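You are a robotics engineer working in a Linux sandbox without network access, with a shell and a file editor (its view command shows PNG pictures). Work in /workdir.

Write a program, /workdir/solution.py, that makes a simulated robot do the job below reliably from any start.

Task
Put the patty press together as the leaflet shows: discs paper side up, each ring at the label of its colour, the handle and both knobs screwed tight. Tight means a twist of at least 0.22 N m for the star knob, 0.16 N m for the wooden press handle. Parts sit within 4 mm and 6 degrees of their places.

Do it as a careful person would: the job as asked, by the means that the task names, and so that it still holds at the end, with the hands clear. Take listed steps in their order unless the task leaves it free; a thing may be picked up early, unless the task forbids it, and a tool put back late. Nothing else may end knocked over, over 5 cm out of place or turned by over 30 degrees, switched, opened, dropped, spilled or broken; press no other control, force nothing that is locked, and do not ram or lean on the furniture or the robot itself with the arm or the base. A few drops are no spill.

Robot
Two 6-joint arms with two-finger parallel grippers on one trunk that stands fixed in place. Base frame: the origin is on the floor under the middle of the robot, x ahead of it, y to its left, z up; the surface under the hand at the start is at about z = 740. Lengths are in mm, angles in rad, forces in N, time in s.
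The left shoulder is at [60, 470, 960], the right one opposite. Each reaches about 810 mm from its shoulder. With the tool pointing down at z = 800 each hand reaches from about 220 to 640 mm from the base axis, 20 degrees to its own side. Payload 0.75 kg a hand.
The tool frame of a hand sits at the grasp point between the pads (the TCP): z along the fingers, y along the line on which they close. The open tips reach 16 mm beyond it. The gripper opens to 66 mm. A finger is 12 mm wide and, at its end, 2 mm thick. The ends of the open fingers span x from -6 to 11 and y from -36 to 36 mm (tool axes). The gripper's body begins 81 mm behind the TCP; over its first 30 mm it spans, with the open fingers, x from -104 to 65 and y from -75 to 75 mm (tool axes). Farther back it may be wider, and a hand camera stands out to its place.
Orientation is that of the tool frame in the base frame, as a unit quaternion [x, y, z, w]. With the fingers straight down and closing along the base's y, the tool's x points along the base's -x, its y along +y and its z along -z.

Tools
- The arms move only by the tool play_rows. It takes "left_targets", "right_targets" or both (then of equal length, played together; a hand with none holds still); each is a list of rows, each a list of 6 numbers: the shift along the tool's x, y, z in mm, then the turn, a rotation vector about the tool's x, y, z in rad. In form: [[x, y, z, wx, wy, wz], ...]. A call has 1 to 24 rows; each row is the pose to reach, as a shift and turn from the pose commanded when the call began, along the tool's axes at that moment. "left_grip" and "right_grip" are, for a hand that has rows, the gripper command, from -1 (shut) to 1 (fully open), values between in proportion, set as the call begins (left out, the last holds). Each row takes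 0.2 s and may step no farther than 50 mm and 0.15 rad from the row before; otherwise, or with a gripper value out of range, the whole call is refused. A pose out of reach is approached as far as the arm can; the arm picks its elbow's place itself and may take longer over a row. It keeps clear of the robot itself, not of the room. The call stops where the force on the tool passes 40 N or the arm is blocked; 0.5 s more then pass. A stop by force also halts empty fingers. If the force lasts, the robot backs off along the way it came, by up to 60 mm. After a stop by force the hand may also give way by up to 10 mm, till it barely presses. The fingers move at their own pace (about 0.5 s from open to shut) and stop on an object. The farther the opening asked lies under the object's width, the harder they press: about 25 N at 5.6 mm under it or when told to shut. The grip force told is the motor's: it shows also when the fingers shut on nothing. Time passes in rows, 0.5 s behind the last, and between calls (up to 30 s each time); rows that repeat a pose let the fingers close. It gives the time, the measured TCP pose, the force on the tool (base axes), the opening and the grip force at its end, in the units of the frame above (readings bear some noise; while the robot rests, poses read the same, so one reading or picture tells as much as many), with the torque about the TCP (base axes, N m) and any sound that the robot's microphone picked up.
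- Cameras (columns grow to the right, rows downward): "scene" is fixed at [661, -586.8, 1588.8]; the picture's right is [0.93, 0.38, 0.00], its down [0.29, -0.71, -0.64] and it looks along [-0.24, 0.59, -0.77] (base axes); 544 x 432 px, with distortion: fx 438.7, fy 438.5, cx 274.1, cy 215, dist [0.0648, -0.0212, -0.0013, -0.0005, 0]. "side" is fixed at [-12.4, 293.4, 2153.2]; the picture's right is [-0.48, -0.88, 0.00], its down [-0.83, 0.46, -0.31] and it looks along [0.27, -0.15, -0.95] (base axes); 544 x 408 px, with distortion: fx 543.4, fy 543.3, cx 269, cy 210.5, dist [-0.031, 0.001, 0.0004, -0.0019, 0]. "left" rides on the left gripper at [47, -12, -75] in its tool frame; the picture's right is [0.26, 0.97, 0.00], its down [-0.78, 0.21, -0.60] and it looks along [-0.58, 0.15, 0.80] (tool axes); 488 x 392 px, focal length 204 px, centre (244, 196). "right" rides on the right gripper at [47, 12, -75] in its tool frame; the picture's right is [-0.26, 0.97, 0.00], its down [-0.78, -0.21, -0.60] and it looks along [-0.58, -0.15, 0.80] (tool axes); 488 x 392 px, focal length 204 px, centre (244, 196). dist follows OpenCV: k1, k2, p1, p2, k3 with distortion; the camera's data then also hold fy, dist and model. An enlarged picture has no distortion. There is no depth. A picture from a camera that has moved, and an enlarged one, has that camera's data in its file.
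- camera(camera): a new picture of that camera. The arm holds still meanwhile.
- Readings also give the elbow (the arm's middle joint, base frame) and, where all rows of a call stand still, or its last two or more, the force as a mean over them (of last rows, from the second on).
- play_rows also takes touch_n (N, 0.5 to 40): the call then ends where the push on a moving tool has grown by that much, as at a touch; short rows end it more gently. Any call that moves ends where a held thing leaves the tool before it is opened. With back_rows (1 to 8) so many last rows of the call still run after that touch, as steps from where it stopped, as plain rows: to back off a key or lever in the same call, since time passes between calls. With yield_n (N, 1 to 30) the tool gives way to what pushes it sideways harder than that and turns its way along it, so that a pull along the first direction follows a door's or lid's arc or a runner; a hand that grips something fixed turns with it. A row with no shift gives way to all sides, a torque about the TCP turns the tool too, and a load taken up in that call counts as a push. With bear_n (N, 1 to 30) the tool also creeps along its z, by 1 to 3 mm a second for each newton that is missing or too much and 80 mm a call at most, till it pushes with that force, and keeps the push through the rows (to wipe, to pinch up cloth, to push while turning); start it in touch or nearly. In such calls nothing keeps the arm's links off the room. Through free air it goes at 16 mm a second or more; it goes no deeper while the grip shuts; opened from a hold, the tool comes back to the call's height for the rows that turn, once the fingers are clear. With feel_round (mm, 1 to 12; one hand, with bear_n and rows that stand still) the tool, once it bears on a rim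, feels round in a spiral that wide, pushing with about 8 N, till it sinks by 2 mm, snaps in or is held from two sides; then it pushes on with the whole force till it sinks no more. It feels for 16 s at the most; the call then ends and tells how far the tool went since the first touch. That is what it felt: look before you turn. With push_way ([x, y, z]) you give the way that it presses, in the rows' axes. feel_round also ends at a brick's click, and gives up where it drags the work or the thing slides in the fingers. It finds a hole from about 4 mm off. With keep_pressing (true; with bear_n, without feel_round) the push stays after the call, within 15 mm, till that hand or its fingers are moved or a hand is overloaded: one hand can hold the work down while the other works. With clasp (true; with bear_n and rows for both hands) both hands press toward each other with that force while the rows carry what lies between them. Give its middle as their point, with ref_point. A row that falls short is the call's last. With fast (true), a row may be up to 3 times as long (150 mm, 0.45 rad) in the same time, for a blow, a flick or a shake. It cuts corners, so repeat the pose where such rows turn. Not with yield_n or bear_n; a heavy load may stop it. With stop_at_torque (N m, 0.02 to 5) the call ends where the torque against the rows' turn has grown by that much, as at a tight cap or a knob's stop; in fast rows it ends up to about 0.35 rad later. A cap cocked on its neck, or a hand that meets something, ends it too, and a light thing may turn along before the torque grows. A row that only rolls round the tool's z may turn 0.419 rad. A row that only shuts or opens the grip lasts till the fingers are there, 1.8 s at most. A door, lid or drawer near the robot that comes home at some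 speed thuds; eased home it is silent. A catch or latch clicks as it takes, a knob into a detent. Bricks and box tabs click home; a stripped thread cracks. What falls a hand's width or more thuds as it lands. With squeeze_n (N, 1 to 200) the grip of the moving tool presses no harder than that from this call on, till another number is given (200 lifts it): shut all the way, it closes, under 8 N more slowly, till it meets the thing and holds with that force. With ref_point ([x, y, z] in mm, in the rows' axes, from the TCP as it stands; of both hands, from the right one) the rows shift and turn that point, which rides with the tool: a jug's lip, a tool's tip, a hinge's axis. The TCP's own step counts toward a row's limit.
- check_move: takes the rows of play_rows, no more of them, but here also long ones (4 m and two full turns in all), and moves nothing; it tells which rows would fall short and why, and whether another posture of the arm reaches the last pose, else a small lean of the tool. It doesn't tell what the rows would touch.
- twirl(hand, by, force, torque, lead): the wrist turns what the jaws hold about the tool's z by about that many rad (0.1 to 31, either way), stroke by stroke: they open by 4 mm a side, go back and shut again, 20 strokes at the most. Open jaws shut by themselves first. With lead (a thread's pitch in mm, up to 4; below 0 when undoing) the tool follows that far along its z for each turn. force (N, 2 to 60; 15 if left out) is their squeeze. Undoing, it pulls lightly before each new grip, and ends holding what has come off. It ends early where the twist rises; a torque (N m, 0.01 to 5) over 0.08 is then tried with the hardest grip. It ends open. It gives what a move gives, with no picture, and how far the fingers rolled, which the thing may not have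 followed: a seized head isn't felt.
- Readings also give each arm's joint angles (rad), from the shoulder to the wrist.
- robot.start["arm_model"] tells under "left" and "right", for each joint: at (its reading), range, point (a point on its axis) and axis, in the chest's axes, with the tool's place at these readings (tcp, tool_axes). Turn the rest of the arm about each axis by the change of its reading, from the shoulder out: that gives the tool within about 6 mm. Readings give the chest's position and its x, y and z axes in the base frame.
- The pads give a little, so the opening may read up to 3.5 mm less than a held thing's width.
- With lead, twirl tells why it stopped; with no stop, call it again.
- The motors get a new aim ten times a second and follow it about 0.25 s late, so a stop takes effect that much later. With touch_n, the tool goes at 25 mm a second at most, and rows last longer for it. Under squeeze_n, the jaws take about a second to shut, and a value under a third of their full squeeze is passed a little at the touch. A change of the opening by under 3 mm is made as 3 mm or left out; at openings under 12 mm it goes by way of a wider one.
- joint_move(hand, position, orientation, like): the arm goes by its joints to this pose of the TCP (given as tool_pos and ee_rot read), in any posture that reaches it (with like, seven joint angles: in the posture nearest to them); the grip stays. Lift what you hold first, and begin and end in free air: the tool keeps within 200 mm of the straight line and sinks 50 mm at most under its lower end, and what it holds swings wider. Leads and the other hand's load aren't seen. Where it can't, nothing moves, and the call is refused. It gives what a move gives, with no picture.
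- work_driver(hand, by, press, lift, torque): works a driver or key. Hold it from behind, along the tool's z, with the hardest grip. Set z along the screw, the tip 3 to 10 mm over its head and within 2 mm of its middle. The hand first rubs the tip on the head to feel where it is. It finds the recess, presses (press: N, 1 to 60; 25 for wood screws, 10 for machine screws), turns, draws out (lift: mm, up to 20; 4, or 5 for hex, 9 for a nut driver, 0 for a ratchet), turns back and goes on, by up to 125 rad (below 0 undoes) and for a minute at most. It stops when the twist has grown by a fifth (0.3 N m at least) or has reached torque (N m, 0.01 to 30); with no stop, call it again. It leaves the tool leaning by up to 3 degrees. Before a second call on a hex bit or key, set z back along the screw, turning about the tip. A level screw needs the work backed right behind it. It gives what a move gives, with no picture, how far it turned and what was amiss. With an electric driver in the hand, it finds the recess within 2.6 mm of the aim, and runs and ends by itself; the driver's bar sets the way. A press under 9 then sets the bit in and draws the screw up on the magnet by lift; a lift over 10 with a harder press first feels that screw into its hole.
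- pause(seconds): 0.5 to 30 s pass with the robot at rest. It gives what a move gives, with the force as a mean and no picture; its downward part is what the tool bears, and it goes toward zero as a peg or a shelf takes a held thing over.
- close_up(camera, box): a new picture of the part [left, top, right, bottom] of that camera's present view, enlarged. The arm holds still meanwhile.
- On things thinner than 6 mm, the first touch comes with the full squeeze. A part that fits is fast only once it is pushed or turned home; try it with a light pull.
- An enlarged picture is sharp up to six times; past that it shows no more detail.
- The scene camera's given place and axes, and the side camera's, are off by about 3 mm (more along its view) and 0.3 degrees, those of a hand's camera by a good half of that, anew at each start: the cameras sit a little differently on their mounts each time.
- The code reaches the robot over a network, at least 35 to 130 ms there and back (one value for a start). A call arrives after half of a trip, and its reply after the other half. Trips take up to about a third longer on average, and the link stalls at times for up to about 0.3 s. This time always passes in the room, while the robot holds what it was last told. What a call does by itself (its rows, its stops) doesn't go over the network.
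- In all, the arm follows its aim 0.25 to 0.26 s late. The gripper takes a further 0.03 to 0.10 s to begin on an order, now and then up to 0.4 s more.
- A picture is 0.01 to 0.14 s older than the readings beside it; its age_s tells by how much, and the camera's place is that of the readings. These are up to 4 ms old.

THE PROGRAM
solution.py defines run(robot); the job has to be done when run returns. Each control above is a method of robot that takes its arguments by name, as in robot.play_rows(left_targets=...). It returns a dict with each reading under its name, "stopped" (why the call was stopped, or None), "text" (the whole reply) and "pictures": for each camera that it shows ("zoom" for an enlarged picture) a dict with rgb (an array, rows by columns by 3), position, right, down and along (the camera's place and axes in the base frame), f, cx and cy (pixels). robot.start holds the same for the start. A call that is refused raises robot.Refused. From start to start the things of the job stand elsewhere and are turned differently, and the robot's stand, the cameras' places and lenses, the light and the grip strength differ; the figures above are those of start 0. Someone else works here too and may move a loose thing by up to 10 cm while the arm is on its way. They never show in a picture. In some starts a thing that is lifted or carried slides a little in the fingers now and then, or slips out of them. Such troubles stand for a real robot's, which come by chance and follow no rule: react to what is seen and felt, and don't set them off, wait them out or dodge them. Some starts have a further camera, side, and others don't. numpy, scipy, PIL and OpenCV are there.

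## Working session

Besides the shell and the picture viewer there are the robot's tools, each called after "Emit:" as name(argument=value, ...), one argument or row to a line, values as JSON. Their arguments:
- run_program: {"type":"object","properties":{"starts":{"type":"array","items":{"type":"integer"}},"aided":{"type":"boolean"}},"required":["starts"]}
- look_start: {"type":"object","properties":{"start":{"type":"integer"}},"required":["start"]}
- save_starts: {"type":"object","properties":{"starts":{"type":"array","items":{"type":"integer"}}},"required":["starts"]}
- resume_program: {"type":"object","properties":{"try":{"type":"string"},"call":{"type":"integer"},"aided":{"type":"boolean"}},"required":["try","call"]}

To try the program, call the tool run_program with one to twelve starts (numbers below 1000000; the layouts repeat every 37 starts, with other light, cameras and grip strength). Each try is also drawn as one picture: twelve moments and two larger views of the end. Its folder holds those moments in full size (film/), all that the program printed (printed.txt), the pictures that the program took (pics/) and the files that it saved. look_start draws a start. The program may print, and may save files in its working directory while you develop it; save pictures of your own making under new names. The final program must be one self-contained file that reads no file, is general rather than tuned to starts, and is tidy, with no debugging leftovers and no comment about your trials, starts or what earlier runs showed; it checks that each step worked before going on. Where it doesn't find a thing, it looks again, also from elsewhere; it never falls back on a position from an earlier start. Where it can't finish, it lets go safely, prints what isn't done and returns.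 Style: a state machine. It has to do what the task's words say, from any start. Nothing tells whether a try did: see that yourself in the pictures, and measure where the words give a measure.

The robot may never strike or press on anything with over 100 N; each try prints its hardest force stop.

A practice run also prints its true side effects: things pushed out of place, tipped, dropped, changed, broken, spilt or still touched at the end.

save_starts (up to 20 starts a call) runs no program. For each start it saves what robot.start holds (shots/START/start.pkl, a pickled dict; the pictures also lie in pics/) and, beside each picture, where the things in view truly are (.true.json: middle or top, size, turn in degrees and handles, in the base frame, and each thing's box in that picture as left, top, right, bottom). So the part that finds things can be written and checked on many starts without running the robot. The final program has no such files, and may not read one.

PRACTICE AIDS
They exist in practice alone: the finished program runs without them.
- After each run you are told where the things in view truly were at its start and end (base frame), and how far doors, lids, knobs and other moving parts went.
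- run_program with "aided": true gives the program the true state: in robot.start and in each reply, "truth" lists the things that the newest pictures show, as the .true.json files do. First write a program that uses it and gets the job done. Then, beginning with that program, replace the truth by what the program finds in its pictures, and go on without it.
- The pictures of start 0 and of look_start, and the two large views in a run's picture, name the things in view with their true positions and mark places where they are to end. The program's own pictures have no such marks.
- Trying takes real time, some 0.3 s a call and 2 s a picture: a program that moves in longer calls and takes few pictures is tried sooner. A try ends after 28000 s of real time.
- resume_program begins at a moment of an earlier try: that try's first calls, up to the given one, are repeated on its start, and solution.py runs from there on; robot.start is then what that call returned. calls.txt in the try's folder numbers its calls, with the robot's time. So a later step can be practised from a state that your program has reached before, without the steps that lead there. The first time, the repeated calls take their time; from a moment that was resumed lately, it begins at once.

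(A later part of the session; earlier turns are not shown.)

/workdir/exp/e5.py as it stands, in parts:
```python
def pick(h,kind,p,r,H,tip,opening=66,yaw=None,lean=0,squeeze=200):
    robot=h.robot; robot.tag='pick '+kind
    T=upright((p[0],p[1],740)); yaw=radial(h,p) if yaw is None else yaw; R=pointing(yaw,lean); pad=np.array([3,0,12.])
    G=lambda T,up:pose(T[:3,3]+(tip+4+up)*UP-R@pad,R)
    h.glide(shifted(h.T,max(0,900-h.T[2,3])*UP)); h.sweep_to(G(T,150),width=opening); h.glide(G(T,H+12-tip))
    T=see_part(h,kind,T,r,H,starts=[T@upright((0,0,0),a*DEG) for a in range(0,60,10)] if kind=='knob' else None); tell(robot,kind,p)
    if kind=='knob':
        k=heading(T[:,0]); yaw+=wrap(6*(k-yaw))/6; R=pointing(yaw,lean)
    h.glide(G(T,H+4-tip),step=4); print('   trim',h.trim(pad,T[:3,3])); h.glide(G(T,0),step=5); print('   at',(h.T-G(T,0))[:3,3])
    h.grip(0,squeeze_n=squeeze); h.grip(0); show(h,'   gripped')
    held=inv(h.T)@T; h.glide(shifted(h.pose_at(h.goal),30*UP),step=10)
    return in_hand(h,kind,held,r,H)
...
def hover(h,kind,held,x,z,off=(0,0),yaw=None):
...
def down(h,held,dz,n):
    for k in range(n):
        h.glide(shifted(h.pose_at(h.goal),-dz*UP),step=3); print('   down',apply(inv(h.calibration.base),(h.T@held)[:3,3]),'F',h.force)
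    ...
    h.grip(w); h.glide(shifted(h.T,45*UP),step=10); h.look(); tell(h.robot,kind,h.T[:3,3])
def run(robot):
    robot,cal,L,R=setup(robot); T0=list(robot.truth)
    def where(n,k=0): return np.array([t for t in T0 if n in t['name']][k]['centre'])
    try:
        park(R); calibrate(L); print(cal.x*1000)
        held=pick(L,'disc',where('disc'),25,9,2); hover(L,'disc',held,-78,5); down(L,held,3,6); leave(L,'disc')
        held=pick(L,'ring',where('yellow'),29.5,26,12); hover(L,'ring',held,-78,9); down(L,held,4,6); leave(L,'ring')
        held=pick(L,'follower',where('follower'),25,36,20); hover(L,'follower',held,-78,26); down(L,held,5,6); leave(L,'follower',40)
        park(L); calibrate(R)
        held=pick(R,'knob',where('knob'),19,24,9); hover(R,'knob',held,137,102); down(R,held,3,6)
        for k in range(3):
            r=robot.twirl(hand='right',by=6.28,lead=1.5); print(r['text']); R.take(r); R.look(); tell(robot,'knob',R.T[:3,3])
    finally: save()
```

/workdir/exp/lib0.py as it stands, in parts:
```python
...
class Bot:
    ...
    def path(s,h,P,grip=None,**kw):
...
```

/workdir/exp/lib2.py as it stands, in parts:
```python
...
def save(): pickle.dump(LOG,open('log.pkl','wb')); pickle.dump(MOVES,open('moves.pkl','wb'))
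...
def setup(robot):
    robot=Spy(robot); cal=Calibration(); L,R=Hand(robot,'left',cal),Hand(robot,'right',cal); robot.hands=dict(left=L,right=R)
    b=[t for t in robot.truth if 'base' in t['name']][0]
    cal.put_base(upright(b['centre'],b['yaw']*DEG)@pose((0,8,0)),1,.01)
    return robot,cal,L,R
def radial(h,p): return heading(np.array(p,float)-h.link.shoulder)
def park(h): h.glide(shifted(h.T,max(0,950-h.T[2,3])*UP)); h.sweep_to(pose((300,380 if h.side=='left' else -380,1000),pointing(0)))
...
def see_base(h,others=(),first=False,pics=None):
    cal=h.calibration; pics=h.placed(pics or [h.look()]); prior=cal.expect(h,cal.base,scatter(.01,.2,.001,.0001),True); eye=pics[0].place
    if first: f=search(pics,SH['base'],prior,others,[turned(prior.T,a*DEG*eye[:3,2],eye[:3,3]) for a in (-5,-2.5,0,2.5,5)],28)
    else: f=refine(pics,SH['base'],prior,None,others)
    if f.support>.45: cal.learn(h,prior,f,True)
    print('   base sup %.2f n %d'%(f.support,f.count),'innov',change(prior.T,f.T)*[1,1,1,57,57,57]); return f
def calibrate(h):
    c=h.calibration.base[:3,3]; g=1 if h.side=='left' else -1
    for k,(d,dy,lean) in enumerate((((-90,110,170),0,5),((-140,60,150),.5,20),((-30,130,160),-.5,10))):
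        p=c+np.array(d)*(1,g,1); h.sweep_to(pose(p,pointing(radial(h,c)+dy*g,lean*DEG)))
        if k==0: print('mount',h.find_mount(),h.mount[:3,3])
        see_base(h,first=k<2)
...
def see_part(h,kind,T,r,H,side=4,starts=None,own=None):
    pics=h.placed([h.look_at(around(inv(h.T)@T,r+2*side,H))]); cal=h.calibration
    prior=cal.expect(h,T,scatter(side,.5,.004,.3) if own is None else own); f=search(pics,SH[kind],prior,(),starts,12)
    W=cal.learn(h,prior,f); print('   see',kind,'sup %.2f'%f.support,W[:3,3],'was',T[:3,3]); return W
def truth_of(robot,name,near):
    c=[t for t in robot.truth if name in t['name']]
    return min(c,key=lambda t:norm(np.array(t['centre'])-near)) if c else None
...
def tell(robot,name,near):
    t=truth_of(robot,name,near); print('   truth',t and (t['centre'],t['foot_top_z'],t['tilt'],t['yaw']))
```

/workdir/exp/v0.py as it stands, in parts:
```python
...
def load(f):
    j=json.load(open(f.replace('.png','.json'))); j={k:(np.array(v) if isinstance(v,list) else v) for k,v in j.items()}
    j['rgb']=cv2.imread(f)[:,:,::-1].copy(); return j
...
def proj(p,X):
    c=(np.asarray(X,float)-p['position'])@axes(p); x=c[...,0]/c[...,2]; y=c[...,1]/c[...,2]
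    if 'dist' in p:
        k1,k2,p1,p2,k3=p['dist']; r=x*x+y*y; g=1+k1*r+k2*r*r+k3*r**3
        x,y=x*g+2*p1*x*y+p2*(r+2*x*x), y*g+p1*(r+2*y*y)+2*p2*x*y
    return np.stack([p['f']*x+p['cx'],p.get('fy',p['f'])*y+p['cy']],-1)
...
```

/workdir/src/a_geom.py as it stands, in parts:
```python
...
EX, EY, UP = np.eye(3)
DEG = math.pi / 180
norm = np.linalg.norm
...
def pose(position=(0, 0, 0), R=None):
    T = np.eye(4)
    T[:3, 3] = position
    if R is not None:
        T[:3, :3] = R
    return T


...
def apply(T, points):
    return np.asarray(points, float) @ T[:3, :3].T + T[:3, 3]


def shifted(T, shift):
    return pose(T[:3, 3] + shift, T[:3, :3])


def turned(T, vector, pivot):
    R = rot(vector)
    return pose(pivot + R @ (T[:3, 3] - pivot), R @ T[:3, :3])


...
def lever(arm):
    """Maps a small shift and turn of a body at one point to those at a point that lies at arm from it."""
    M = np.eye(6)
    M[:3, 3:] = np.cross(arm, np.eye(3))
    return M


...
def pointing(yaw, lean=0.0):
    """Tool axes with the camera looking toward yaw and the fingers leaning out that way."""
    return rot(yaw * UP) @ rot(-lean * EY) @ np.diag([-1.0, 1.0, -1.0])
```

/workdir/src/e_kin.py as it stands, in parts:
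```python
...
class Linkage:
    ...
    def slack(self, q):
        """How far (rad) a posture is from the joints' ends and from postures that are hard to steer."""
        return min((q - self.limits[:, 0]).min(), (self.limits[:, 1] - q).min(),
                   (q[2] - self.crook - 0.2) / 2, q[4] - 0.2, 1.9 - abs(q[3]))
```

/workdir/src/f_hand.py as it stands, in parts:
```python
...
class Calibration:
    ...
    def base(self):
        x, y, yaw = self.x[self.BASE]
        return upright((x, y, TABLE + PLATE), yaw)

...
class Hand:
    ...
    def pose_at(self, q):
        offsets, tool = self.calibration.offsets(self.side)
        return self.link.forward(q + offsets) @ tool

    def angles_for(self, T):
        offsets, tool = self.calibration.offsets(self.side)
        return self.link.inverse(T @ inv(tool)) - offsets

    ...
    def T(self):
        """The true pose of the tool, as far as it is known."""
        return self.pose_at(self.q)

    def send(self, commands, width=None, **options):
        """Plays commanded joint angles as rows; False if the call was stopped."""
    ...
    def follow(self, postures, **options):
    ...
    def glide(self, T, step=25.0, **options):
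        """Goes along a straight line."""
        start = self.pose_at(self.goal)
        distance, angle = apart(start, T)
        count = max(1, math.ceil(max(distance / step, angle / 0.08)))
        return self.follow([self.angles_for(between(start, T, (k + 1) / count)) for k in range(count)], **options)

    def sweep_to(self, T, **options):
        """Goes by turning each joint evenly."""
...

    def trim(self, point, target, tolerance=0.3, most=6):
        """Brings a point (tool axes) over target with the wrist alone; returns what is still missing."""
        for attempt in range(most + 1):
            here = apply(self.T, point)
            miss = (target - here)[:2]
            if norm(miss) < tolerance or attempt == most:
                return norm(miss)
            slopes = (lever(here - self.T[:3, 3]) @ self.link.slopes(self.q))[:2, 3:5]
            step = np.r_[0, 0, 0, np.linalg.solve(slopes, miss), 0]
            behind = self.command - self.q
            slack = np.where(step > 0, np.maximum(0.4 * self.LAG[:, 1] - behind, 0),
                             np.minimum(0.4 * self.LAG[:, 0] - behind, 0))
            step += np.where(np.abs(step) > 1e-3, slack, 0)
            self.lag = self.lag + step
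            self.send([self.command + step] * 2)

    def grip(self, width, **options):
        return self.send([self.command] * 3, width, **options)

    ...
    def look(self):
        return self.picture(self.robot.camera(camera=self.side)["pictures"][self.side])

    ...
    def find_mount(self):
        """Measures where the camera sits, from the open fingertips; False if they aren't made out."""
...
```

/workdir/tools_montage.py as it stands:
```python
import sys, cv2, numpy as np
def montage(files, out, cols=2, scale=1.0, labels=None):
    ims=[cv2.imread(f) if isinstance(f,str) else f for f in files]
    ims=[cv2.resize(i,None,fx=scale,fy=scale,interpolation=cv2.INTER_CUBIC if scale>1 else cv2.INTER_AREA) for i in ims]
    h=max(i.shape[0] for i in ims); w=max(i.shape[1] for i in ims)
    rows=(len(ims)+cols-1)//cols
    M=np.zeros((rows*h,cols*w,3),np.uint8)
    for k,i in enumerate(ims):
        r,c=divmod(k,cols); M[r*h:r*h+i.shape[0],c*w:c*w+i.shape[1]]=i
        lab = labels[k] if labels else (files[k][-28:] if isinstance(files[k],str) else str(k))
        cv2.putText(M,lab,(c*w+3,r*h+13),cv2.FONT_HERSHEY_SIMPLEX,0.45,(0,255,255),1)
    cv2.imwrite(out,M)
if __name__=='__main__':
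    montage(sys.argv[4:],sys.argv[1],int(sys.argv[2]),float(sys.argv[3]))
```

```bash
cd /workdir && python3 - <<'EOF'
s=open('/workdir/src/f_hand.py').read()
a=s.index('    def trim('); b=s.index('    def grip(')
s=s[:a]+'''    def trim(self, point, target, tolerance=0.5, most=6):
        """Brings a point (tool axes) over target with the wrist alone; returns what is still missing.

        The arm ignores very small moves, so each goes by way of a slight roll.
        """
        for attempt in range(most + 1):
            here = apply(self.T, point)
            miss = (target - here)[:2]
            if norm(miss) < tolerance or attempt == most:
                return norm(miss)
            slopes = (lever(here - self.T[:3, 3]) @ self.link.slopes(self.q))[:2, 3:5]
            step = np.r_[0, 0, 0, np.linalg.solve(slopes, 0.85 * miss), 0]
            self.lag, command = self.lag + step, self.command + step
            self.send([command + (0, 0, 0, 0, 0, 0.04), command, command])

'''+s[b:]
open('/workdir/src/f_hand.py','w').write(s)
s=open('/workdir/exp/e5.py').read()
s=s[:s.index('def run(robot)')]
s=s.replace("    T=see_part(h,kind,T,r,H,starts","    h.look(); t=truth_of(robot,name or kind,p)\n    if norm(np.array(t['centre'][:2])-p[:2])>8: return pick(h,kind,np.array(t['centre']),r,H,tip,opening,None,lean,squeeze,name)\n    T=see_part(h,kind,T,r,H,starts").replace("squeeze=200):","squeeze=200,name=None):")
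open('/workdir/exp/lib3.py','w').write(s)
EOF
cat > exp/e7.py <<'EOF'
def stroke(h,held,angle,parts,pitch=1.5,**o):
    for k in range(parts):
        G=h.pose_at(h.goal); c=(G@held)[:3,3]; n=max(1,math.ceil(abs(angle/parts)/.12))
        ok=h.follow([h.angles_for(shifted(turned(G,angle/parts*(i+1)/n*UP,c),pitch*angle/parts*(i+1)/n/6.283*UP)) for i in range(n)],**o)
        print('    q6 %.2f lag6 %.0f'%(h.q[5],(h.command-h.q)[5]*1000),'z %.1f'%(h.T@held)[2,3],'F',h.force,'M',h.torque,h.width,h.reply.get('sounds') or h.reply.get('sound') or '')
        if not ok: return False
    return True
def run(robot):
    robot,cal,L,R=setup(robot); T0=list(robot.truth)
    def where(n,k=0): return np.array([t for t in T0 if n in t['name']][k]['centre'])
    try:
        park(L); calibrate(R)
        held=pick(R,'knob',where('knob'),19,24,9); hover(R,'knob',held,137,103,yaw=radial(R,apply(cal.base,(137,0,0)))+1.0); down(R,held,3.5,4); print(list(R.reply))
        for k in range(22):
            print('stroke',k); G=R.pose_at(R.goal)
            stroke(R,held,-2.094,2,stop_at_torque=.8); 
            if 'ound' in R.reply['text']: print(R.reply['text'][-300:])
            z=(R.T@held)[2,3]; R.grip(50); R.look(); tell(robot,'knob',R.T[:3,3])
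            G=shifted(G,(z-G[2,3]+(G[2,3]-(G@held)[2,3]))*UP); R.glide(G); R.grip(0); R.glide(shifted(G,-3*UP))
    finally: save()
EOF
./mkexp exp/lib3.py exp/e7.py
```

```text
(no output)
```

Emit:
run_program(
  starts=[0],
  aided=true,
)

```text
start 0: the program ran to its end; ended at 370 s after 206 calls; force stops 0; side effects: press knob0 is still touched; picture: runs/011_start0/film.png
truly, at the start (base frame, mm): patty press base middle [478.0, -7.0, 797.0], turned -85.0 degrees; lifter disc middle [325.0, 203.0, 744.0], turned -91.0 degrees; red mould ring middle [529.0, 443.0, 753.0], turned 151.0 degrees; press follower middle [515.0, 260.0, 758.0], turned 180.0 degrees; lifter disc middle [315.0, 286.0, 744.0], turned 29.0 degrees; yellow mould ring middle [403.0, 228.0, 753.0], turned 83.0 degrees; press follower middle [648.0, 298.0, 758.0], turned -125.0 degrees; lifter disc middle [338.0, 406.0, 744.0], turned 63.0 degrees; green mould ring middle [529.0, 334.0, 753.0], turned -94.0 degrees; press follower middle [628.0, 393.0, 758.0], turned 13.0 degrees; press bar middle [329.0, 2.0, 752.0], turned -89.0 degrees; stop sleeve middle [382.0, -221.0, 763.0], turned -53.0 degrees; press spring middle [507.0, -224.0, 755.0], turned 157.0 degrees; stop sleeve middle [383.0, -112.0, 763.0], turned 24.0 degrees; press spring middle [274.0, -159.0, 755.0], turned 51.0 degrees; star knob middle [317.0, -226.0, 752.0], turned -45.0 degrees
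truly, at the end (base frame, mm): patty press base middle [478.0, -9.0, 797.0], turned -85.0 degrees; lifter disc middle [325.0, 203.0, 744.0], turned -91.0 degrees; red mould ring middle [529.0, 443.0, 753.0], turned 151.0 degrees; press follower middle [515.0, 260.0, 758.0], turned 180.0 degrees; lifter disc middle [315.0, 286.0, 744.0], turned 29.0 degrees; yellow mould ring middle [403.0, 228.0, 753.0], turned 83.0 degrees; press follower middle [648.0, 298.0, 758.0], turned -125.0 degrees; lifter disc middle [338.0, 406.0, 744.0], turned 63.0 degrees; green mould ring middle [529.0, 334.0, 753.0], turned -94.0 degrees; press follower middle [628.0, 393.0, 758.0], turned 13.0 degrees; press bar middle [329.0, 2.0, 752.0], turned -89.0 degrees; stop sleeve middle [382.0, -221.0, 763.0], turned -53.0 degrees; press spring middle [507.0, -224.0, 755.0], turned 157.0 degrees; stop sleeve middle [383.0, -112.0, 763.0], turned 24.0 degrees; press spring middle [274.0, -159.0, 755.0], turned 51.0 degrees; star knob middle [498.0, -144.0, 854.0], turned 34.0 degrees
4 F [-15.5 -13.3   3.2] M [ 0.63 -0.41  0.05] 23.5 
   truth ([496.0, -143.0, 857.0], [845.0, 869.0], 0, 34.0)
stroke 12
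    q6 0.05 lag6 9 z 798.6 F [-7.2 -6.3 -0.8] M [ 0.43 -0.09  0.01] 22.7 
    q6 1.08 lag6 16 z 798.0 F [-9.4 -9.6  6.1] M [ 0.43 -0.12  0.06] 22.7 
   truth ([496.0, -143.0, 856.0], [844.0, 868.0], 0, -86.0)
stroke 13
    q6 0.05 lag6 5 z 792.9 F [-4.3 -5.1 -0.3] M [0.32 0.24 0.04] 21.6 
    q6 1.09 lag6 9 z 792.3 F [-12.3 -12.2   3.3] M [ 0.5  -0.3   0.07] 21.6 
   truth ([496.0, -143.0, 856.0], [844.0, 868.0], 0, 154.0)
stroke 14
    q6 0.05 lag6 7 z 787.7 F [-3.6 -4.1  1. ] M [0.02 0.22 0.03] 20.5 
    q6 1.08 lag6 16 z 787.1 F [-8.  -8.2  5.6] M [ 0.6  -0.11  0.09] 20.5 
   truth ([496.0, -143.0, 855.0], [843.0, 867.0], 0, 33.0)
stroke 15
    q6 0.05 lag6 9 z 783.0 F [-9.2 -7.8  0. ] M [ 0.53 -0.07  0.01] 20.2 
    q6 1.09 lag6 14 z 782.6 F [-20.6 -18.5   5.1] M [ 0.75 -0.58  0.07] 20.0 
   truth ([496.0, -143.0, 855.0], [843.0, 867.0], 0, -88.0)
stroke 16
    q6 0.05 lag6 8 z 778.1 F [-8.1 -7.5  3.9] M [0.57 0.11 0.01] 18.4 
    q6 1.09 lag6 11 z 777.7 F [-21.3 -18.8   6.7] M [ 1.02 -0.82  0.06] 18.4 
   truth ([497.0, -143.0, 854.0], [842.0, 866.0], 0, 154.0)
stroke 17
    q6 0.04 lag6 10 z 773.1 F [-11.3  -9.6   0.4] M [ 0.48 -0.05  0.04] 18.4 
    q6 1.05 lag6 48 z 772.7 F [-19.1 -15.7   4.1] M [ 0.88 -0.98  0.49] 18.4 
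   truth ([497.0, -144.0, 854.0], [842.0, 866.0], 0, 36.0)
stroke 18
STOP play_rows stopped in row 4 (right hand): the torque grew by the amount asked; the commanded pose is now the measured one
    q6 -0.85 lag6 0 z 768.8 F [7.9 7.8 0.3] M [-0.3   0.09 -0.28] 20.5 
   truth ([497.0, -144.0, 854.0], [842.0, 866.0], 0, 35.0)
stroke 19
STOP play_rows stopped in row 4 (right hand): the torque grew by the amount asked; the commanded pose is now the measured one
    q6 -0.94 lag6 0 z 767.9 F [9.2 8.9 0.7] M [-0.29  0.14 -0.19] 18.6 
   truth ([497.0, -144.0, 854.0], [842.0, 866.0], 0, 33.0)
stroke 20
STOP play_rows stopped in row 4 (right hand): the torque grew by the amount asked; the commanded pose is now the measured one
    q6 -0.92 lag6 0 z 769.1 F [ 6.4  6.9 -0.3] M [-0.2   0.04 -0.19] 19.2 
   truth ([499.0, -144.0, 854.0], [842.0, 866.0], 0, 33.0)
stroke 21
STOP play_rows stopped in row 4 (right hand): the torque grew by the amount asked; the commanded pose is now the measured one
    q6 -0.95 lag6 0 z 768.1 F [8.1 8.2 1.2] M [-0.34  0.14 -0.21] 18.9 
   truth ([498.0, -144.0, 854.0], [842.0, 866.0], 0, 34.0)
```

```bash
cd /workdir && cut -c1-150 runs/011_start0/printed.txt | head -120
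```

```text
mount True [ 48.07  13.21 -76.95]
   base sup 0.99 n 366 innov [-2.25  6.56  4.11  1.78  0.63 -0.48]
   base sup 0.99 n 320 innov [-0.97 -0.2   0.19 -0.05 -0.11  0.18]
   base sup 0.99 n 531 innov [ 1.27 -0.41  0.12  0.2   0.05  0.01]
   see knob sup 0.79 [ 317.08 -225.62  739.87] was [ 317. -226.  740.]
   truth ([317.0, -226.0, 752.0], [740.0, 764.0], 0, -45.0)
   trim 0.2714140858063063
   at [-1.18 -0.53  0.27]
   gripped T [ 319.02 -225.4   763.88] F [2.6 2.8 6.1] M [-0.32  0.32  0.04] w 32.1 25.4
   in hand sup 0.78 [ 1.02 -0.02 24.31] [-0.96 -0.44  0.3  -0.23  0.05 -0.39] est [ 320.38 -224.47  773.37]
   truth ([320.0, -224.0, 786.0], [774.0, 798.0], 1, -45.0)
   base sup 0.99 n 286 innov [-0.08 -0.18 -0.65 -0.03 -0.05  0.05]
   base sup 1.00 n 263 innov [ 0.08 -0.02  0.21  0.08  0.01 -0.01]
   trim 0.3875943103307147 est [ 497.6  -143.38  853.02] tgt [ 497.98 -143.46  857.  ]
   truth ([499.0, -143.0, 865.0], [853.0, 878.0], 1, 33.0)
   down [137.22  -0.3   98.07] F [0.7 0.3 1.7]
   down [136.96  -0.5   96.79] F [4.4 2.3 4.6]
   down [136.89  -0.41  96.62] F [ 6.4  4.1 10.2]
   down [136.94  -0.11  96.48] F [-1.3 -1.4 11.1]
['stopped', 'text', 'clock', 'left_tool_pos', 'left_ee_rot', 'left_ft_force', 'left_wrist_torque', 'left_gripper_width', 'left_grasp_force', 'left_joi
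stroke 0
    q6 0.05 lag6 6 z 850.2 F [-5.2 -5.1  6.4] M [0.3  0.5  0.05] 32.1 
    q6 1.09 lag6 12 z 849.6 F [-18.3 -14.7   1.5] M [ 0.47 -0.34  0.1 ] 32.1 
   truth ([499.0, -143.0, 862.0], [850.0, 874.0], 0, -86.0)
stroke 1
    q6 0.05 lag6 8 z 847.7 F [-7.3 -5.8  0.9] M [0.14 0.11 0.01] 32.1 
    q6 1.09 lag6 13 z 847.4 F [-10.4 -10.8   1.8] M [-0.15 -0.46  0.06] 32.1 
   truth ([499.0, -143.0, 862.0], [850.0, 874.0], 0, 154.0)
stroke 2
    q6 0.05 lag6 6 z 843.3 F [-9.7 -8.3  0. ] M [ 0.33 -0.15  0.04] 31.9 
    q6 1.09 lag6 8 z 843.2 F [-14.1 -11.6   0.7] M [ 0.41 -0.38  0.07] 31.9 
   truth ([499.0, -143.0, 861.0], [849.0, 873.0], 0, 33.0)
stroke 3
    q6 0.05 lag6 6 z 838.8 F [-1.4 -2.3  0.1] M [0.39 0.04 0.03] 30.8 
    q6 1.08 lag6 15 z 838.2 F [-11.2 -11.    1.6] M [ 0.49 -0.33  0.08] 30.8 
   truth ([497.0, -143.0, 861.0], [849.0, 873.0], 0, -86.0)
stroke 4
    q6 0.04 lag6 9 z 834.5 F [3.9 0.8 3.6] M [-0.13  0.36  0.07] 29.4 
    q6 1.09 lag6 10 z 833.9 F [-10.2 -11.2   3. ] M [ 0.5  -0.23  0.06] 29.4 
   truth ([497.0, -143.0, 860.0], [848.0, 872.0], 0, 154.0)
stroke 5
    q6 0.04 lag6 13 z 829.3 F [-8.5 -7.7  0.5] M [ 0.09 -0.02  0.08] 28.6 
    q6 1.09 lag6 13 z 828.7 F [-4.4 -5.7  4.1] M [-0.07 -0.02  0.16] 28.6 
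   truth ([497.0, -143.0, 860.0], [848.0, 872.0], 0, 34.0)
stroke 6
    q6 0.04 lag6 17 z 824.8 F [-4.2 -4.9  3.9] M [0.04 0.19 0.06] 27.5 
    q6 1.09 lag6 10 z 824.2 F [-17.2 -14.6   0.7] M [ 0.48 -0.36  0.06] 27.5 
   truth ([496.0, -143.0, 859.0], [847.0, 871.0], 0, -86.0)
stroke 7
    q6 0.04 lag6 16 z 820.8 F [-8.1 -7.1  2. ] M [0.08 0.04 0.1 ] 27.0 
    q6 1.09 lag6 12 z 820.2 F [-15.6 -13.2   3.5] M [ 0.46 -0.29  0.09] 27.0 
   truth ([496.0, -143.0, 859.0], [847.0, 871.0], 0, 154.0)
stroke 8
    q6 0.05 lag6 9 z 816.4 F [-5.3 -3.4  1.2] M [0.14 0.41 0.04] 26.2 
    q6 1.09 lag6 14 z 816.0 F [-4.  -5.1  4.4] M [ 0.42 -0.02  0.06] 26.2 
   truth ([496.0, -143.0, 858.0], [846.0, 870.0], 0, 34.0)
stroke 9
    q6 0.04 lag6 14 z 812.2 F [-5.9 -4.5  2.5] M [0.03 0.14 0.08] 25.4 
    q6 1.09 lag6 13 z 811.6 F [-10.4 -10.1   3.5] M [ 0.33 -0.18  0.07] 25.4 
   truth ([496.0, -143.0, 858.0], [846.0, 870.0], 0, -85.0)
stroke 10
    q6 0.04 lag6 16 z 807.4 F [-13.3 -10.1   0.4] M [ 0.24 -0.31  0.08] 24.3 
    q6 1.09 lag6 13 z 807.1 F [-19.1 -16.    2.1] M [ 0.5  -0.43  0.09] 24.3 
   truth ([496.0, -143.0, 857.0], [845.0, 869.0], 0, 155.0)
stroke 11
    q6 0.05 lag6 9 z 803.0 F [-11.  -10.   -0.3] M [ 0.51 -0.03  0.  ] 23.5 
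    q6 1.09 lag6 13 z 802.4 F [-15.5 -13.3   3.2] M [ 0.63 -0.41  0.05] 23.5 
   truth ([496.0, -143.0, 857.0], [845.0, 869.0], 0, 34.0)
stroke 12
    q6 0.05 lag6 9 z 798.6 F [-7.2 -6.3 -0.8] M [ 0.43 -0.09  0.01] 22.7 
    q6 1.08 lag6 16 z 798.0 F [-9.4 -9.6  6.1] M [ 0.43 -0.12  0.06] 22.7 
   truth ([496.0, -143.0, 856.0], [844.0, 868.0], 0, -86.0)
stroke 13
    q6 0.05 lag6 5 z 792.9 F [-4.3 -5.1 -0.3] M [0.32 0.24 0.04] 21.6 
    q6 1.09 lag6 9 z 792.3 F [-12.3 -12.2   3.3] M [ 0.5  -0.3   0.07] 21.6 
   truth ([496.0, -143.0, 856.0], [844.0, 868.0], 0, 154.0)
stroke 14
    q6 0.05 lag6 7 z 787.7 F [-3.6 -4.1  1. ] M [0.02 0.22 0.03] 20.5 
    q6 1.08 lag6 16 z 787.1 F [-8.  -8.2  5.6] M [ 0.6  -0.11  0.09] 20.5 
   truth ([496.0, -143.0, 855.0], [843.0, 867.0], 0, 33.0)
stroke 15
    q6 0.05 lag6 9 z 783.0 F [-9.2 -7.8  0. ] M [ 0.53 -0.07  0.01] 20.2 
    q6 1.09 lag6 14 z 782.6 F [-20.6 -18.5   5.1] M [ 0.75 -0.58  0.07] 20.0 
   truth ([496.0, -143.0, 855.0], [843.0, 867.0], 0, -88.0)
stroke 16
    q6 0.05 lag6 8 z 778.1 F [-8.1 -7.5  3.9] M [0.57 0.11 0.01] 18.4 
    q6 1.09 lag6 11 z 777.7 F [-21.3 -18.8   6.7] M [ 1.02 -0.82  0.06] 18.4 
   truth ([497.0, -143.0, 854.0], [842.0, 866.0], 0, 154.0)
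stroke 17
    q6 0.04 lag6 10 z 773.1 F [-11.3  -9.6   0.4] M [ 0.48 -0.05  0.04] 18.4 
    q6 1.05 lag6 48 z 772.7 F [-19.1 -15.7   4.1] M [ 0.88 -0.98  0.49] 18.4 
   truth ([497.0, -144.0, 854.0], [842.0, 866.0], 0, 36.0)
stroke 18
STOP play_rows stopped in row 4 (right hand): the torque grew by the amount asked; the commanded pose is now the measured one
    q6 -0.85 lag6 0 z 768.8 F [7.9 7.8 0.3] M [-0.3   0.09 -0.28] 20.5 
   truth ([497.0, -144.0, 854.0], [842.0, 866.0], 0, 35.0)
stroke 19
STOP play_rows stopped in row 4 (right hand): the torque grew by the amount asked; the commanded pose is now the measured one
    q6 -0.94 lag6 0 z 767.9 F [9.2 8.9 0.7] M [-0.29  0.14 -0.19] 18.6 
   truth ([497.0, -144.0, 854.0], [842.0, 866.0], 0, 33.0)
stroke 20
STOP play_rows stopped in row 4 (right hand): the torque grew by the amount asked; the commanded pose is now the measured one
    q6 -0.92 lag6 0 z 769.1 F [ 6.4  6.9 -0.3] M [-0.2   0.04 -0.19] 19.2 
   truth ([499.0, -144.0, 854.0], [842.0, 866.0], 0, 33.0)
stroke 21
STOP play_rows stopped in row 4 (right hand): the torque grew by the amount asked; the commanded pose is now the measured one
    q6 -0.95 lag6 0 z 768.1 F [8.1 8.2 1.2] M [-0.34  0.14 -0.21] 18.9 
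   truth ([498.0, -144.0, 854.0], [842.0, 866.0], 0, 34.0)
```

```bash
cd /workdir && python3 - <<'EOF'
import cv2,numpy as np,sys
sys.path.insert(0,'.')
from tools_montage import montage
import glob
fs=['shots/0/pics/000_scene.png','shots/0/pics/000_side.png']
ims=[cv2.imread(f) for f in fs]
montage(ims,'tmp/m.png',2,1.5,['scene','side'])
EOF
cat > exp/t17.py <<'EOF'
from dev import *
for s in range(20):
    j=json.load(open(f'shots/{s}/pics/000_scene.true.json'))
    th={}
    for f in glob.glob(f'shots/{s}/pics/*.true.json'):
        for t in json.load(open(f))['things']: th[(t['name'],tuple(t['centre']))]=t
    d=lambda c:min(np.hypot(c[0]-60,c[1]-470),np.hypot(c[0]-60,c[1]+470))
    far=sorted(th.values(),key=lambda t:-d(t['centre']))[:3]
    b=[t for t in th.values() if 'base' in t['name']][0]; bar=[t for t in th.values() if 'bar' in t['name']][0]
    print(s,'base',b['centre'][:2],b['yaw'],'bar',bar['centre'][:2],bar['yaw'],[(t['name'][-8:],int(d(t['centre']))) for t in far],'y',min(t['centre'][1] for t in th.values()),max(t['centre'][1] for t in th.values()),len(th),sorted({t['name'] for t in th.values()}-{'patty press base','lifter disc','red mould ring','press follower','yellow mould ring','green mould ring','press bar','stop sleeve','press spring','star knob'}))
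EOF
./py exp/t17.py
```

```text
0 base [478.0, -7.0] -85.0 bar [329.0, 2.0] -89.0 [('ess base', 623), ('follower', 612), ('follower', 573)] y -226.0 443.0 16 []
1 base [433.0, -48.0] -89.0 bar [290.0, -50.0] -90.0 [('follower', 635), ('s spring', 604), ('uld ring', 565)] y -403.0 358.0 16 []
2 base [509.0, -43.0] -94.0 bar [331.0, 2.0] -90.0 [('follower', 671), ('ess base', 619), ('follower', 586)] y -451.0 358.0 16 []
3 base [550.0, 35.0] -98.0 bar [440.0, 50.0] -90.0 [('follower', 739), ('follower', 662), ('ess base', 655)] y -276.0 463.0 16 []
4 base [514.0, -9.0] -85.0 bar [395.0, 2.0] -100.0 [('ess base', 647), ('s spring', 613), ('follower', 609)] y -280.0 415.0 16 []
5 base [524.0, 9.0] -89.0 bar [401.0, 8.0] -91.0 [('ess base', 654), ('p sleeve', 593), ('follower', 580)] y -288.0 463.0 16 []
6 base [505.0, -80.0] -86.0 bar [405.0, -66.0] -89.0 [('follower', 730), ('p sleeve', 661), ('follower', 652)] y -413.0 403.0 16 []
7 base [445.0, -11.0] -90.0 bar [300.0, 32.0] -94.0 [('follower', 652), ('p sleeve', 647), ('follower', 641)] y -393.0 397.0 16 []
8 base [456.0, -97.0] 80.0 bar [311.0, -74.0] -95.0 [('follower', 641), ('follower', 618), ('p sleeve', 586)] y -507.0 338.0 16 []
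9 base [516.0, -134.0] -91.0 bar [379.0, -145.0] 79.0 [('follower', 694), ('follower', 655), ('s spring', 617)] y -517.0 312.0 16 []
10 base [498.0, -53.0] -90.0 bar [396.0, -54.0] -88.0 [('follower', 723), ('p sleeve', 698), ('ess base', 604)] y -302.0 352.0 16 []
11 base [475.0, -57.0] -88.0 bar [342.0, -76.0] -103.0 [('follower', 662), ('s spring', 586), ('p sleeve', 586)] y -468.0 354.0 16 []
12 base [506.0, -23.0] -92.0 bar [409.0, -2.0] -88.0 [('follower', 708), ('p sleeve', 694), ('ess base', 631)] y -288.0 433.0 16 []
13 base [430.0, -49.0] 90.0 bar [304.0, -40.0] -93.0 [('follower', 617), ('follower', 589), ('ess base', 560)] y -431.0 360.0 16 []
14 base [526.0, -11.0] -90.0 bar [368.0, -8.0] -83.0 [('ess base', 654), ('follower', 635), ('s spring', 594)] y -387.0 420.0 16 []
15 base [479.0, -221.0] -76.0 bar [327.0, -56.0] -86.0 [('uld ring', 595), ('follower', 569), ('follower', 555)] y -501.0 316.0 16 []
16 base [396.0, -47.0] 98.0 bar [293.0, -105.0] -89.0 [('uld ring', 634), ('follower', 615), ('follower', 596)] y -424.0 363.0 16 []
17 base [502.0, -7.0] -99.0 bar [381.0, -55.0] 96.0 [('ess base', 640), ('ress bar', 524), ('follower', 519)] y -386.0 439.0 16 []
18 base [535.0, -11.0] -88.0 bar [390.0, 0.0] -90.0 [('follower', 703), ('ess base', 660), ('ress bar', 574)] y -347.0 408.0 16 []
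19 base [450.0, -95.0] -97.0 bar [340.0, -50.0] -90.0 [('follower', 621), ('follower', 612), ('follower', 574)] y -366.0 351.0 16 []
```

View /workdir/tmp/m.png

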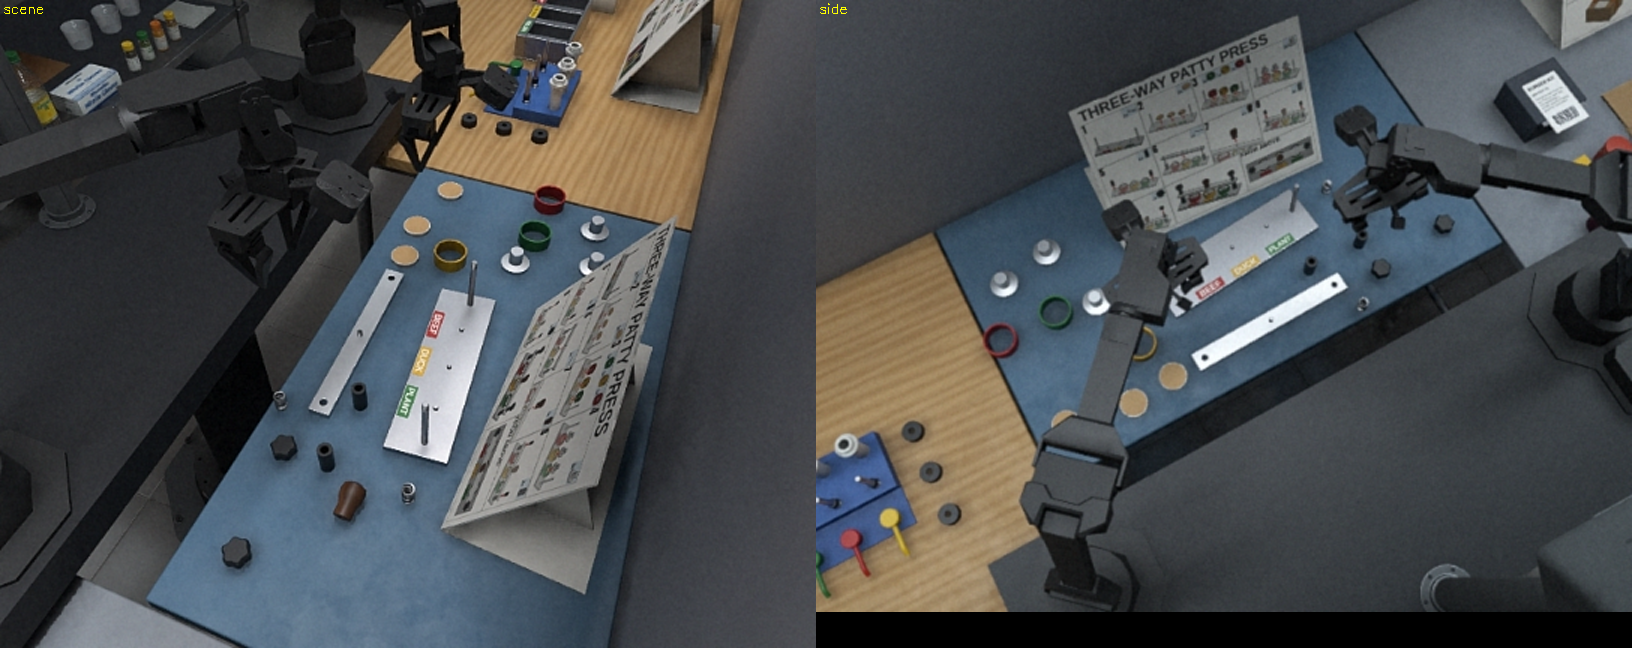

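```bash
cd /workdir && cat > exp/t18.py <<'EOF'
from v0 import *
a=load('shots/0/pics/000_scene.png'); b=load('shots/0/pics/000_side.png')
from scipy.optimize import least_squares
def tri(u,v): 
    r=least_squares(lambda X:np.r_[proj(a,X)-u,proj(b,X)-v],(600,0,800)); return r.x,np.abs(r.fun).max()
br=tri((295.3,351.3),(337.3,107.3)); tr=tri((415.3,271.3),(321.3,10.7)); tl=tri((450.7,144.7),(168.7,74.7))
print(br,tr,tl); print(np.linalg.norm(tr[0]-tl[0]),np.linalg.norm(tr[0]-br[0]),tr[0]-br[0],tl[0]-tr[0])
print(least_squares(lambda X:proj(a,[*X,741])-(390,395.3),(600,0)).x)
EOF
./py exp/t18.py
cat > exp/e8.py <<'EOF'
def run(robot):
    robot,cal,L,R=setup(robot); robot.tag='survey'
    try:
        for h,g in ((R,-1),(L,1)): h.sweep_to(pose((310,480*g,1020),pointing(0)))
        robot.camera(camera='scene')
        for h,g in ((L,1),(R,-1)):
            for k,(x,y,z,yaw,lean) in enumerate(((400,480,960,0,-25),(440,250,960,-20,-20),(400,60,960,-40,-10),(370,-60,980,-45,15),(530,300,980,-15,5))):
                h.sweep_to(pose((x,y*g,z),pointing(yaw*g*DEG,lean*DEG)))
                if k==0: print(h.find_mount())
                print(k,h.link.slack(h.q)); h.look()
            c=cal.base[:3,3]
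            for k,(d,dy,lean) in enumerate((((-110,110,190),0,15),((-140,60,150),.5,25))):
                p=c+np.array(d)*(1,g,1); T=pose(p,pointing(radial(h,c)+dy*g,lean*DEG))
                if h.link.slack(h.angles_for(T))>0: h.sweep_to(T); see_base(h,first=True)
            h.sweep_to(pose((310,480*g,1020),pointing(0)))
    finally: save(); pickle.dump((cal.x,robot.start['truth']),open('cal.pkl','wb'))
EOF
./mkexp exp/e8.py
```

```text
(array([ 567.12, -249.55,  745.  ]), np.float64(0.9569071919501084)) (array([ 708.17, -216.67, 1069.29]), np.float64(11.285517821420228)) (array([ 732.41,  160.77, 1002.35]), np.float64(0.06622255748851558))
384.10024670977975 355.15417985518326 [141.04  32.88 324.28] [ 24.24 377.44 -66.94]
[ 759.05 -258.22]
```

Emit:
run_program(
  starts=[3,15],
  aided=true,
)

```text
start 3: the program ran to its end; ended at 62 s after 36 calls; force stops 0; side effects: none; picture: runs/012_start3/film.png
truly, at the start (base frame, mm): patty press base middle [550.0, 35.0, 797.0], turned -98.0 degrees; lifter disc middle [449.0, 282.0, 744.0], turned -86.0 degrees; red mould ring middle [620.0, 463.0, 753.0], turned 90.0 degrees; press follower middle [785.0, 324.0, 758.0], turned -176.0 degrees; lifter disc middle [427.0, 373.0, 744.0], turned -95.0 degrees; yellow mould ring middle [569.0, 267.0, 753.0], turned -68.0 degrees; press follower middle [633.0, 378.0, 758.0], turned 45.0 degrees; lifter disc middle [426.0, 458.0, 744.0], turned 66.0 degrees; green mould ring middle [541.0, 365.0, 753.0], turned -115.0 degrees; press follower middle [720.0, 415.0, 758.0], turned -35.0 degrees; press bar middle [440.0, 50.0, 752.0], turned -90.0 degrees; stop sleeve middle [560.0, -276.0, 763.0], turned 68.0 degrees; press spring middle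 [387.0, -112.0, 755.0], turned -100.0 degrees; stop sleeve middle [614.0, -249.0, 763.0], turned -176.0 degrees; press spring middle [669.0, -255.0, 755.0], turned -149.0 degrees; star knob middle [436.0, -156.0, 752.0], turned -99.0 degrees
truly, at the end (base frame, mm): patty press base middle [550.0, 35.0, 797.0], turned -98.0 degrees; lifter disc middle [449.0, 282.0, 744.0], turned -86.0 degrees; red mould ring middle [620.0, 463.0, 753.0], turned 90.0 degrees; press follower middle [785.0, 324.0, 758.0], turned -176.0 degrees; lifter disc middle [427.0, 373.0, 744.0], turned -95.0 degrees; yellow mould ring middle [569.0, 267.0, 753.0], turned -68.0 degrees; press follower middle [633.0, 378.0, 758.0], turned 45.0 degrees; lifter disc middle [426.0, 458.0, 744.0], turned 66.0 degrees; green mould ring middle [541.0, 365.0, 753.0], turned -115.0 degrees; press follower middle [720.0, 415.0, 758.0], turned -35.0 degrees; press bar middle [440.0, 50.0, 752.0], turned -90.0 degrees; stop sleeve middle [560.0, -276.0, 763.0], turned 68.0 degrees; press spring middle [387.0, -112.0, 755.0], turned -100.0 degrees; stop sleeve middle [614.0, -249.0, 763.0], turned -176.0 degrees; press spring middle [669.0, -255.0, 755.0], turned -149.0 degrees; star knob middle [436.0, -156.0, 752.0], turned -99.0 degrees
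True
0 0.500996214776182
1 0.3691823670862845
2 0.02659362836706744
3 -0.030427389183330503
4 0.413084428944837
   base sup 0.99 n 329 innov [ 4.27 -3.64  4.35  0.51 -2.08 -1.01]
   base sup 0.99 n 408 innov [-0.49  0.13 -0.17 -0.15 -0.02 -0.07]
True
0 0.5061359048419887
1 0.37255849153881004
2 0.035050050716731784
3 -0.011130281737567527
4 0.40697879977867046
   base sup 0.95 n 492 innov [-7.45 -7.41 -2.93  2.45  4.39 -5.3 ]
   base sup 0.94 n 358 innov [-0.12 -0.63 -1.44 -0.05  0.25  0.07]

start 15: the program ran to its end; ended at 50 s after 31 calls; force stops 0; side effects: none; picture: runs/012_start15/film.png
truly, at the start (base frame, mm): patty press base middle [479.0, -221.0, 797.0], turned -76.0 degrees; lifter disc middle [372.0, 145.0, 744.0], turned -96.0 degrees; red mould ring middle [446.0, 302.0, 753.0], turned -140.0 degrees; press follower middle [413.0, 63.0, 758.0], turned 77.0 degrees; lifter disc middle [355.0, 215.0, 744.0], turned -90.0 degrees; yellow mould ring middle [500.0, 68.0, 753.0], turned -79.0 degrees; press follower middle [608.0, 316.0, 758.0], turned 105.0 degrees; lifter disc middle [285.0, 239.0, 744.0], turned 165.0 degrees; green mould ring middle [445.0, 215.0, 753.0], turned -90.0 degrees; press follower middle [552.0, 213.0, 758.0], turned -50.0 degrees; press bar middle [327.0, -56.0, 752.0], turned -86.0 degrees; stop sleeve middle [546.0, -487.0, 763.0], turned 109.0 degrees; press spring middle [452.0, -501.0, 755.0], turned -88.0 degrees; stop sleeve middle [497.0, -437.0, 763.0], turned 153.0 degrees; press spring middle [384.0, -457.0, 755.0], turned 161.0 degrees; star knob middle [355.0, -325.0, 752.0], turned 118.0 degrees
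truly, at the end (base frame, mm): patty press base middle [479.0, -221.0, 797.0], turned -76.0 degrees; lifter disc middle [372.0, 145.0, 744.0], turned -96.0 degrees; red mould ring middle [446.0, 302.0, 753.0], turned -140.0 degrees; press follower middle [413.0, 63.0, 758.0], turned 77.0 degrees; lifter disc middle [355.0, 215.0, 744.0], turned -90.0 degrees; yellow mould ring middle [500.0, 68.0, 753.0], turned -79.0 degrees; press follower middle [608.0, 316.0, 758.0], turned 105.0 degrees; lifter disc middle [285.0, 239.0, 744.0], turned 165.0 degrees; green mould ring middle [445.0, 215.0, 753.0], turned -90.0 degrees; press follower middle [552.0, 213.0, 758.0], turned -50.0 degrees; press bar middle [327.0, -56.0, 752.0], turned -86.0 degrees; stop sleeve middle [546.0, -487.0, 763.0], turned 109.0 degrees; press spring middle [452.0, -501.0, 755.0], turned -88.0 degrees; stop sleeve middle [497.0, -437.0, 763.0], turned 153.0 degrees; press spring middle [384.0, -457.0, 755.0], turned 161.0 degrees; star knob middle [355.0, -325.0, 752.0], turned 118.0 degrees
True
0 0.5135454895381444
1 0.36923101387594726
2 0.05733765610257677
3 0.009485709516063506
4 0.41283826344848407
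True
0 0.5114824235342652
1 0.36549634342331294
2 0.015912091116734084
3 -0.05641888553079258
4 0.4022189273435809
   base sup 0.96 n 356 innov [ 2.54 -5.29 -0.02  1.74  1.46 -5.4 ]
   base sup 0.90 n 451 innov [ 2.25 -3.45 -1.66 -0.19  0.26 -0.31]
```

```bash
cd /workdir && cat > exp/show.py <<'EOF'
from dev import *
L=pickle.load(open(sys.argv[1]+'/log.pkl','rb')); idx=eval(sys.argv[2]); cols=int(sys.argv[3]) if len(sys.argv)>3 else 4; sc=float(sys.argv[4]) if len(sys.argv)>4 else .8
if callable(idx): idx=[i for i,e in enumerate(L) if idx(e)]
idx=[i for i in idx if i<len(L)]
montage([(255*(L[i]['data']['rgb']/255.)**.75).astype(np.uint8)[:,:,::-1] for i in idx],'tmp/m.png',cols,sc,['%d %s'%(i,L[i]['tag']) for i in idx])
EOF
./py exp/show.py runs/012_start3 "[0,2,3,4,5,6,10,11,12,13,14,15]" 4 .75
```

```text
(no output)
```

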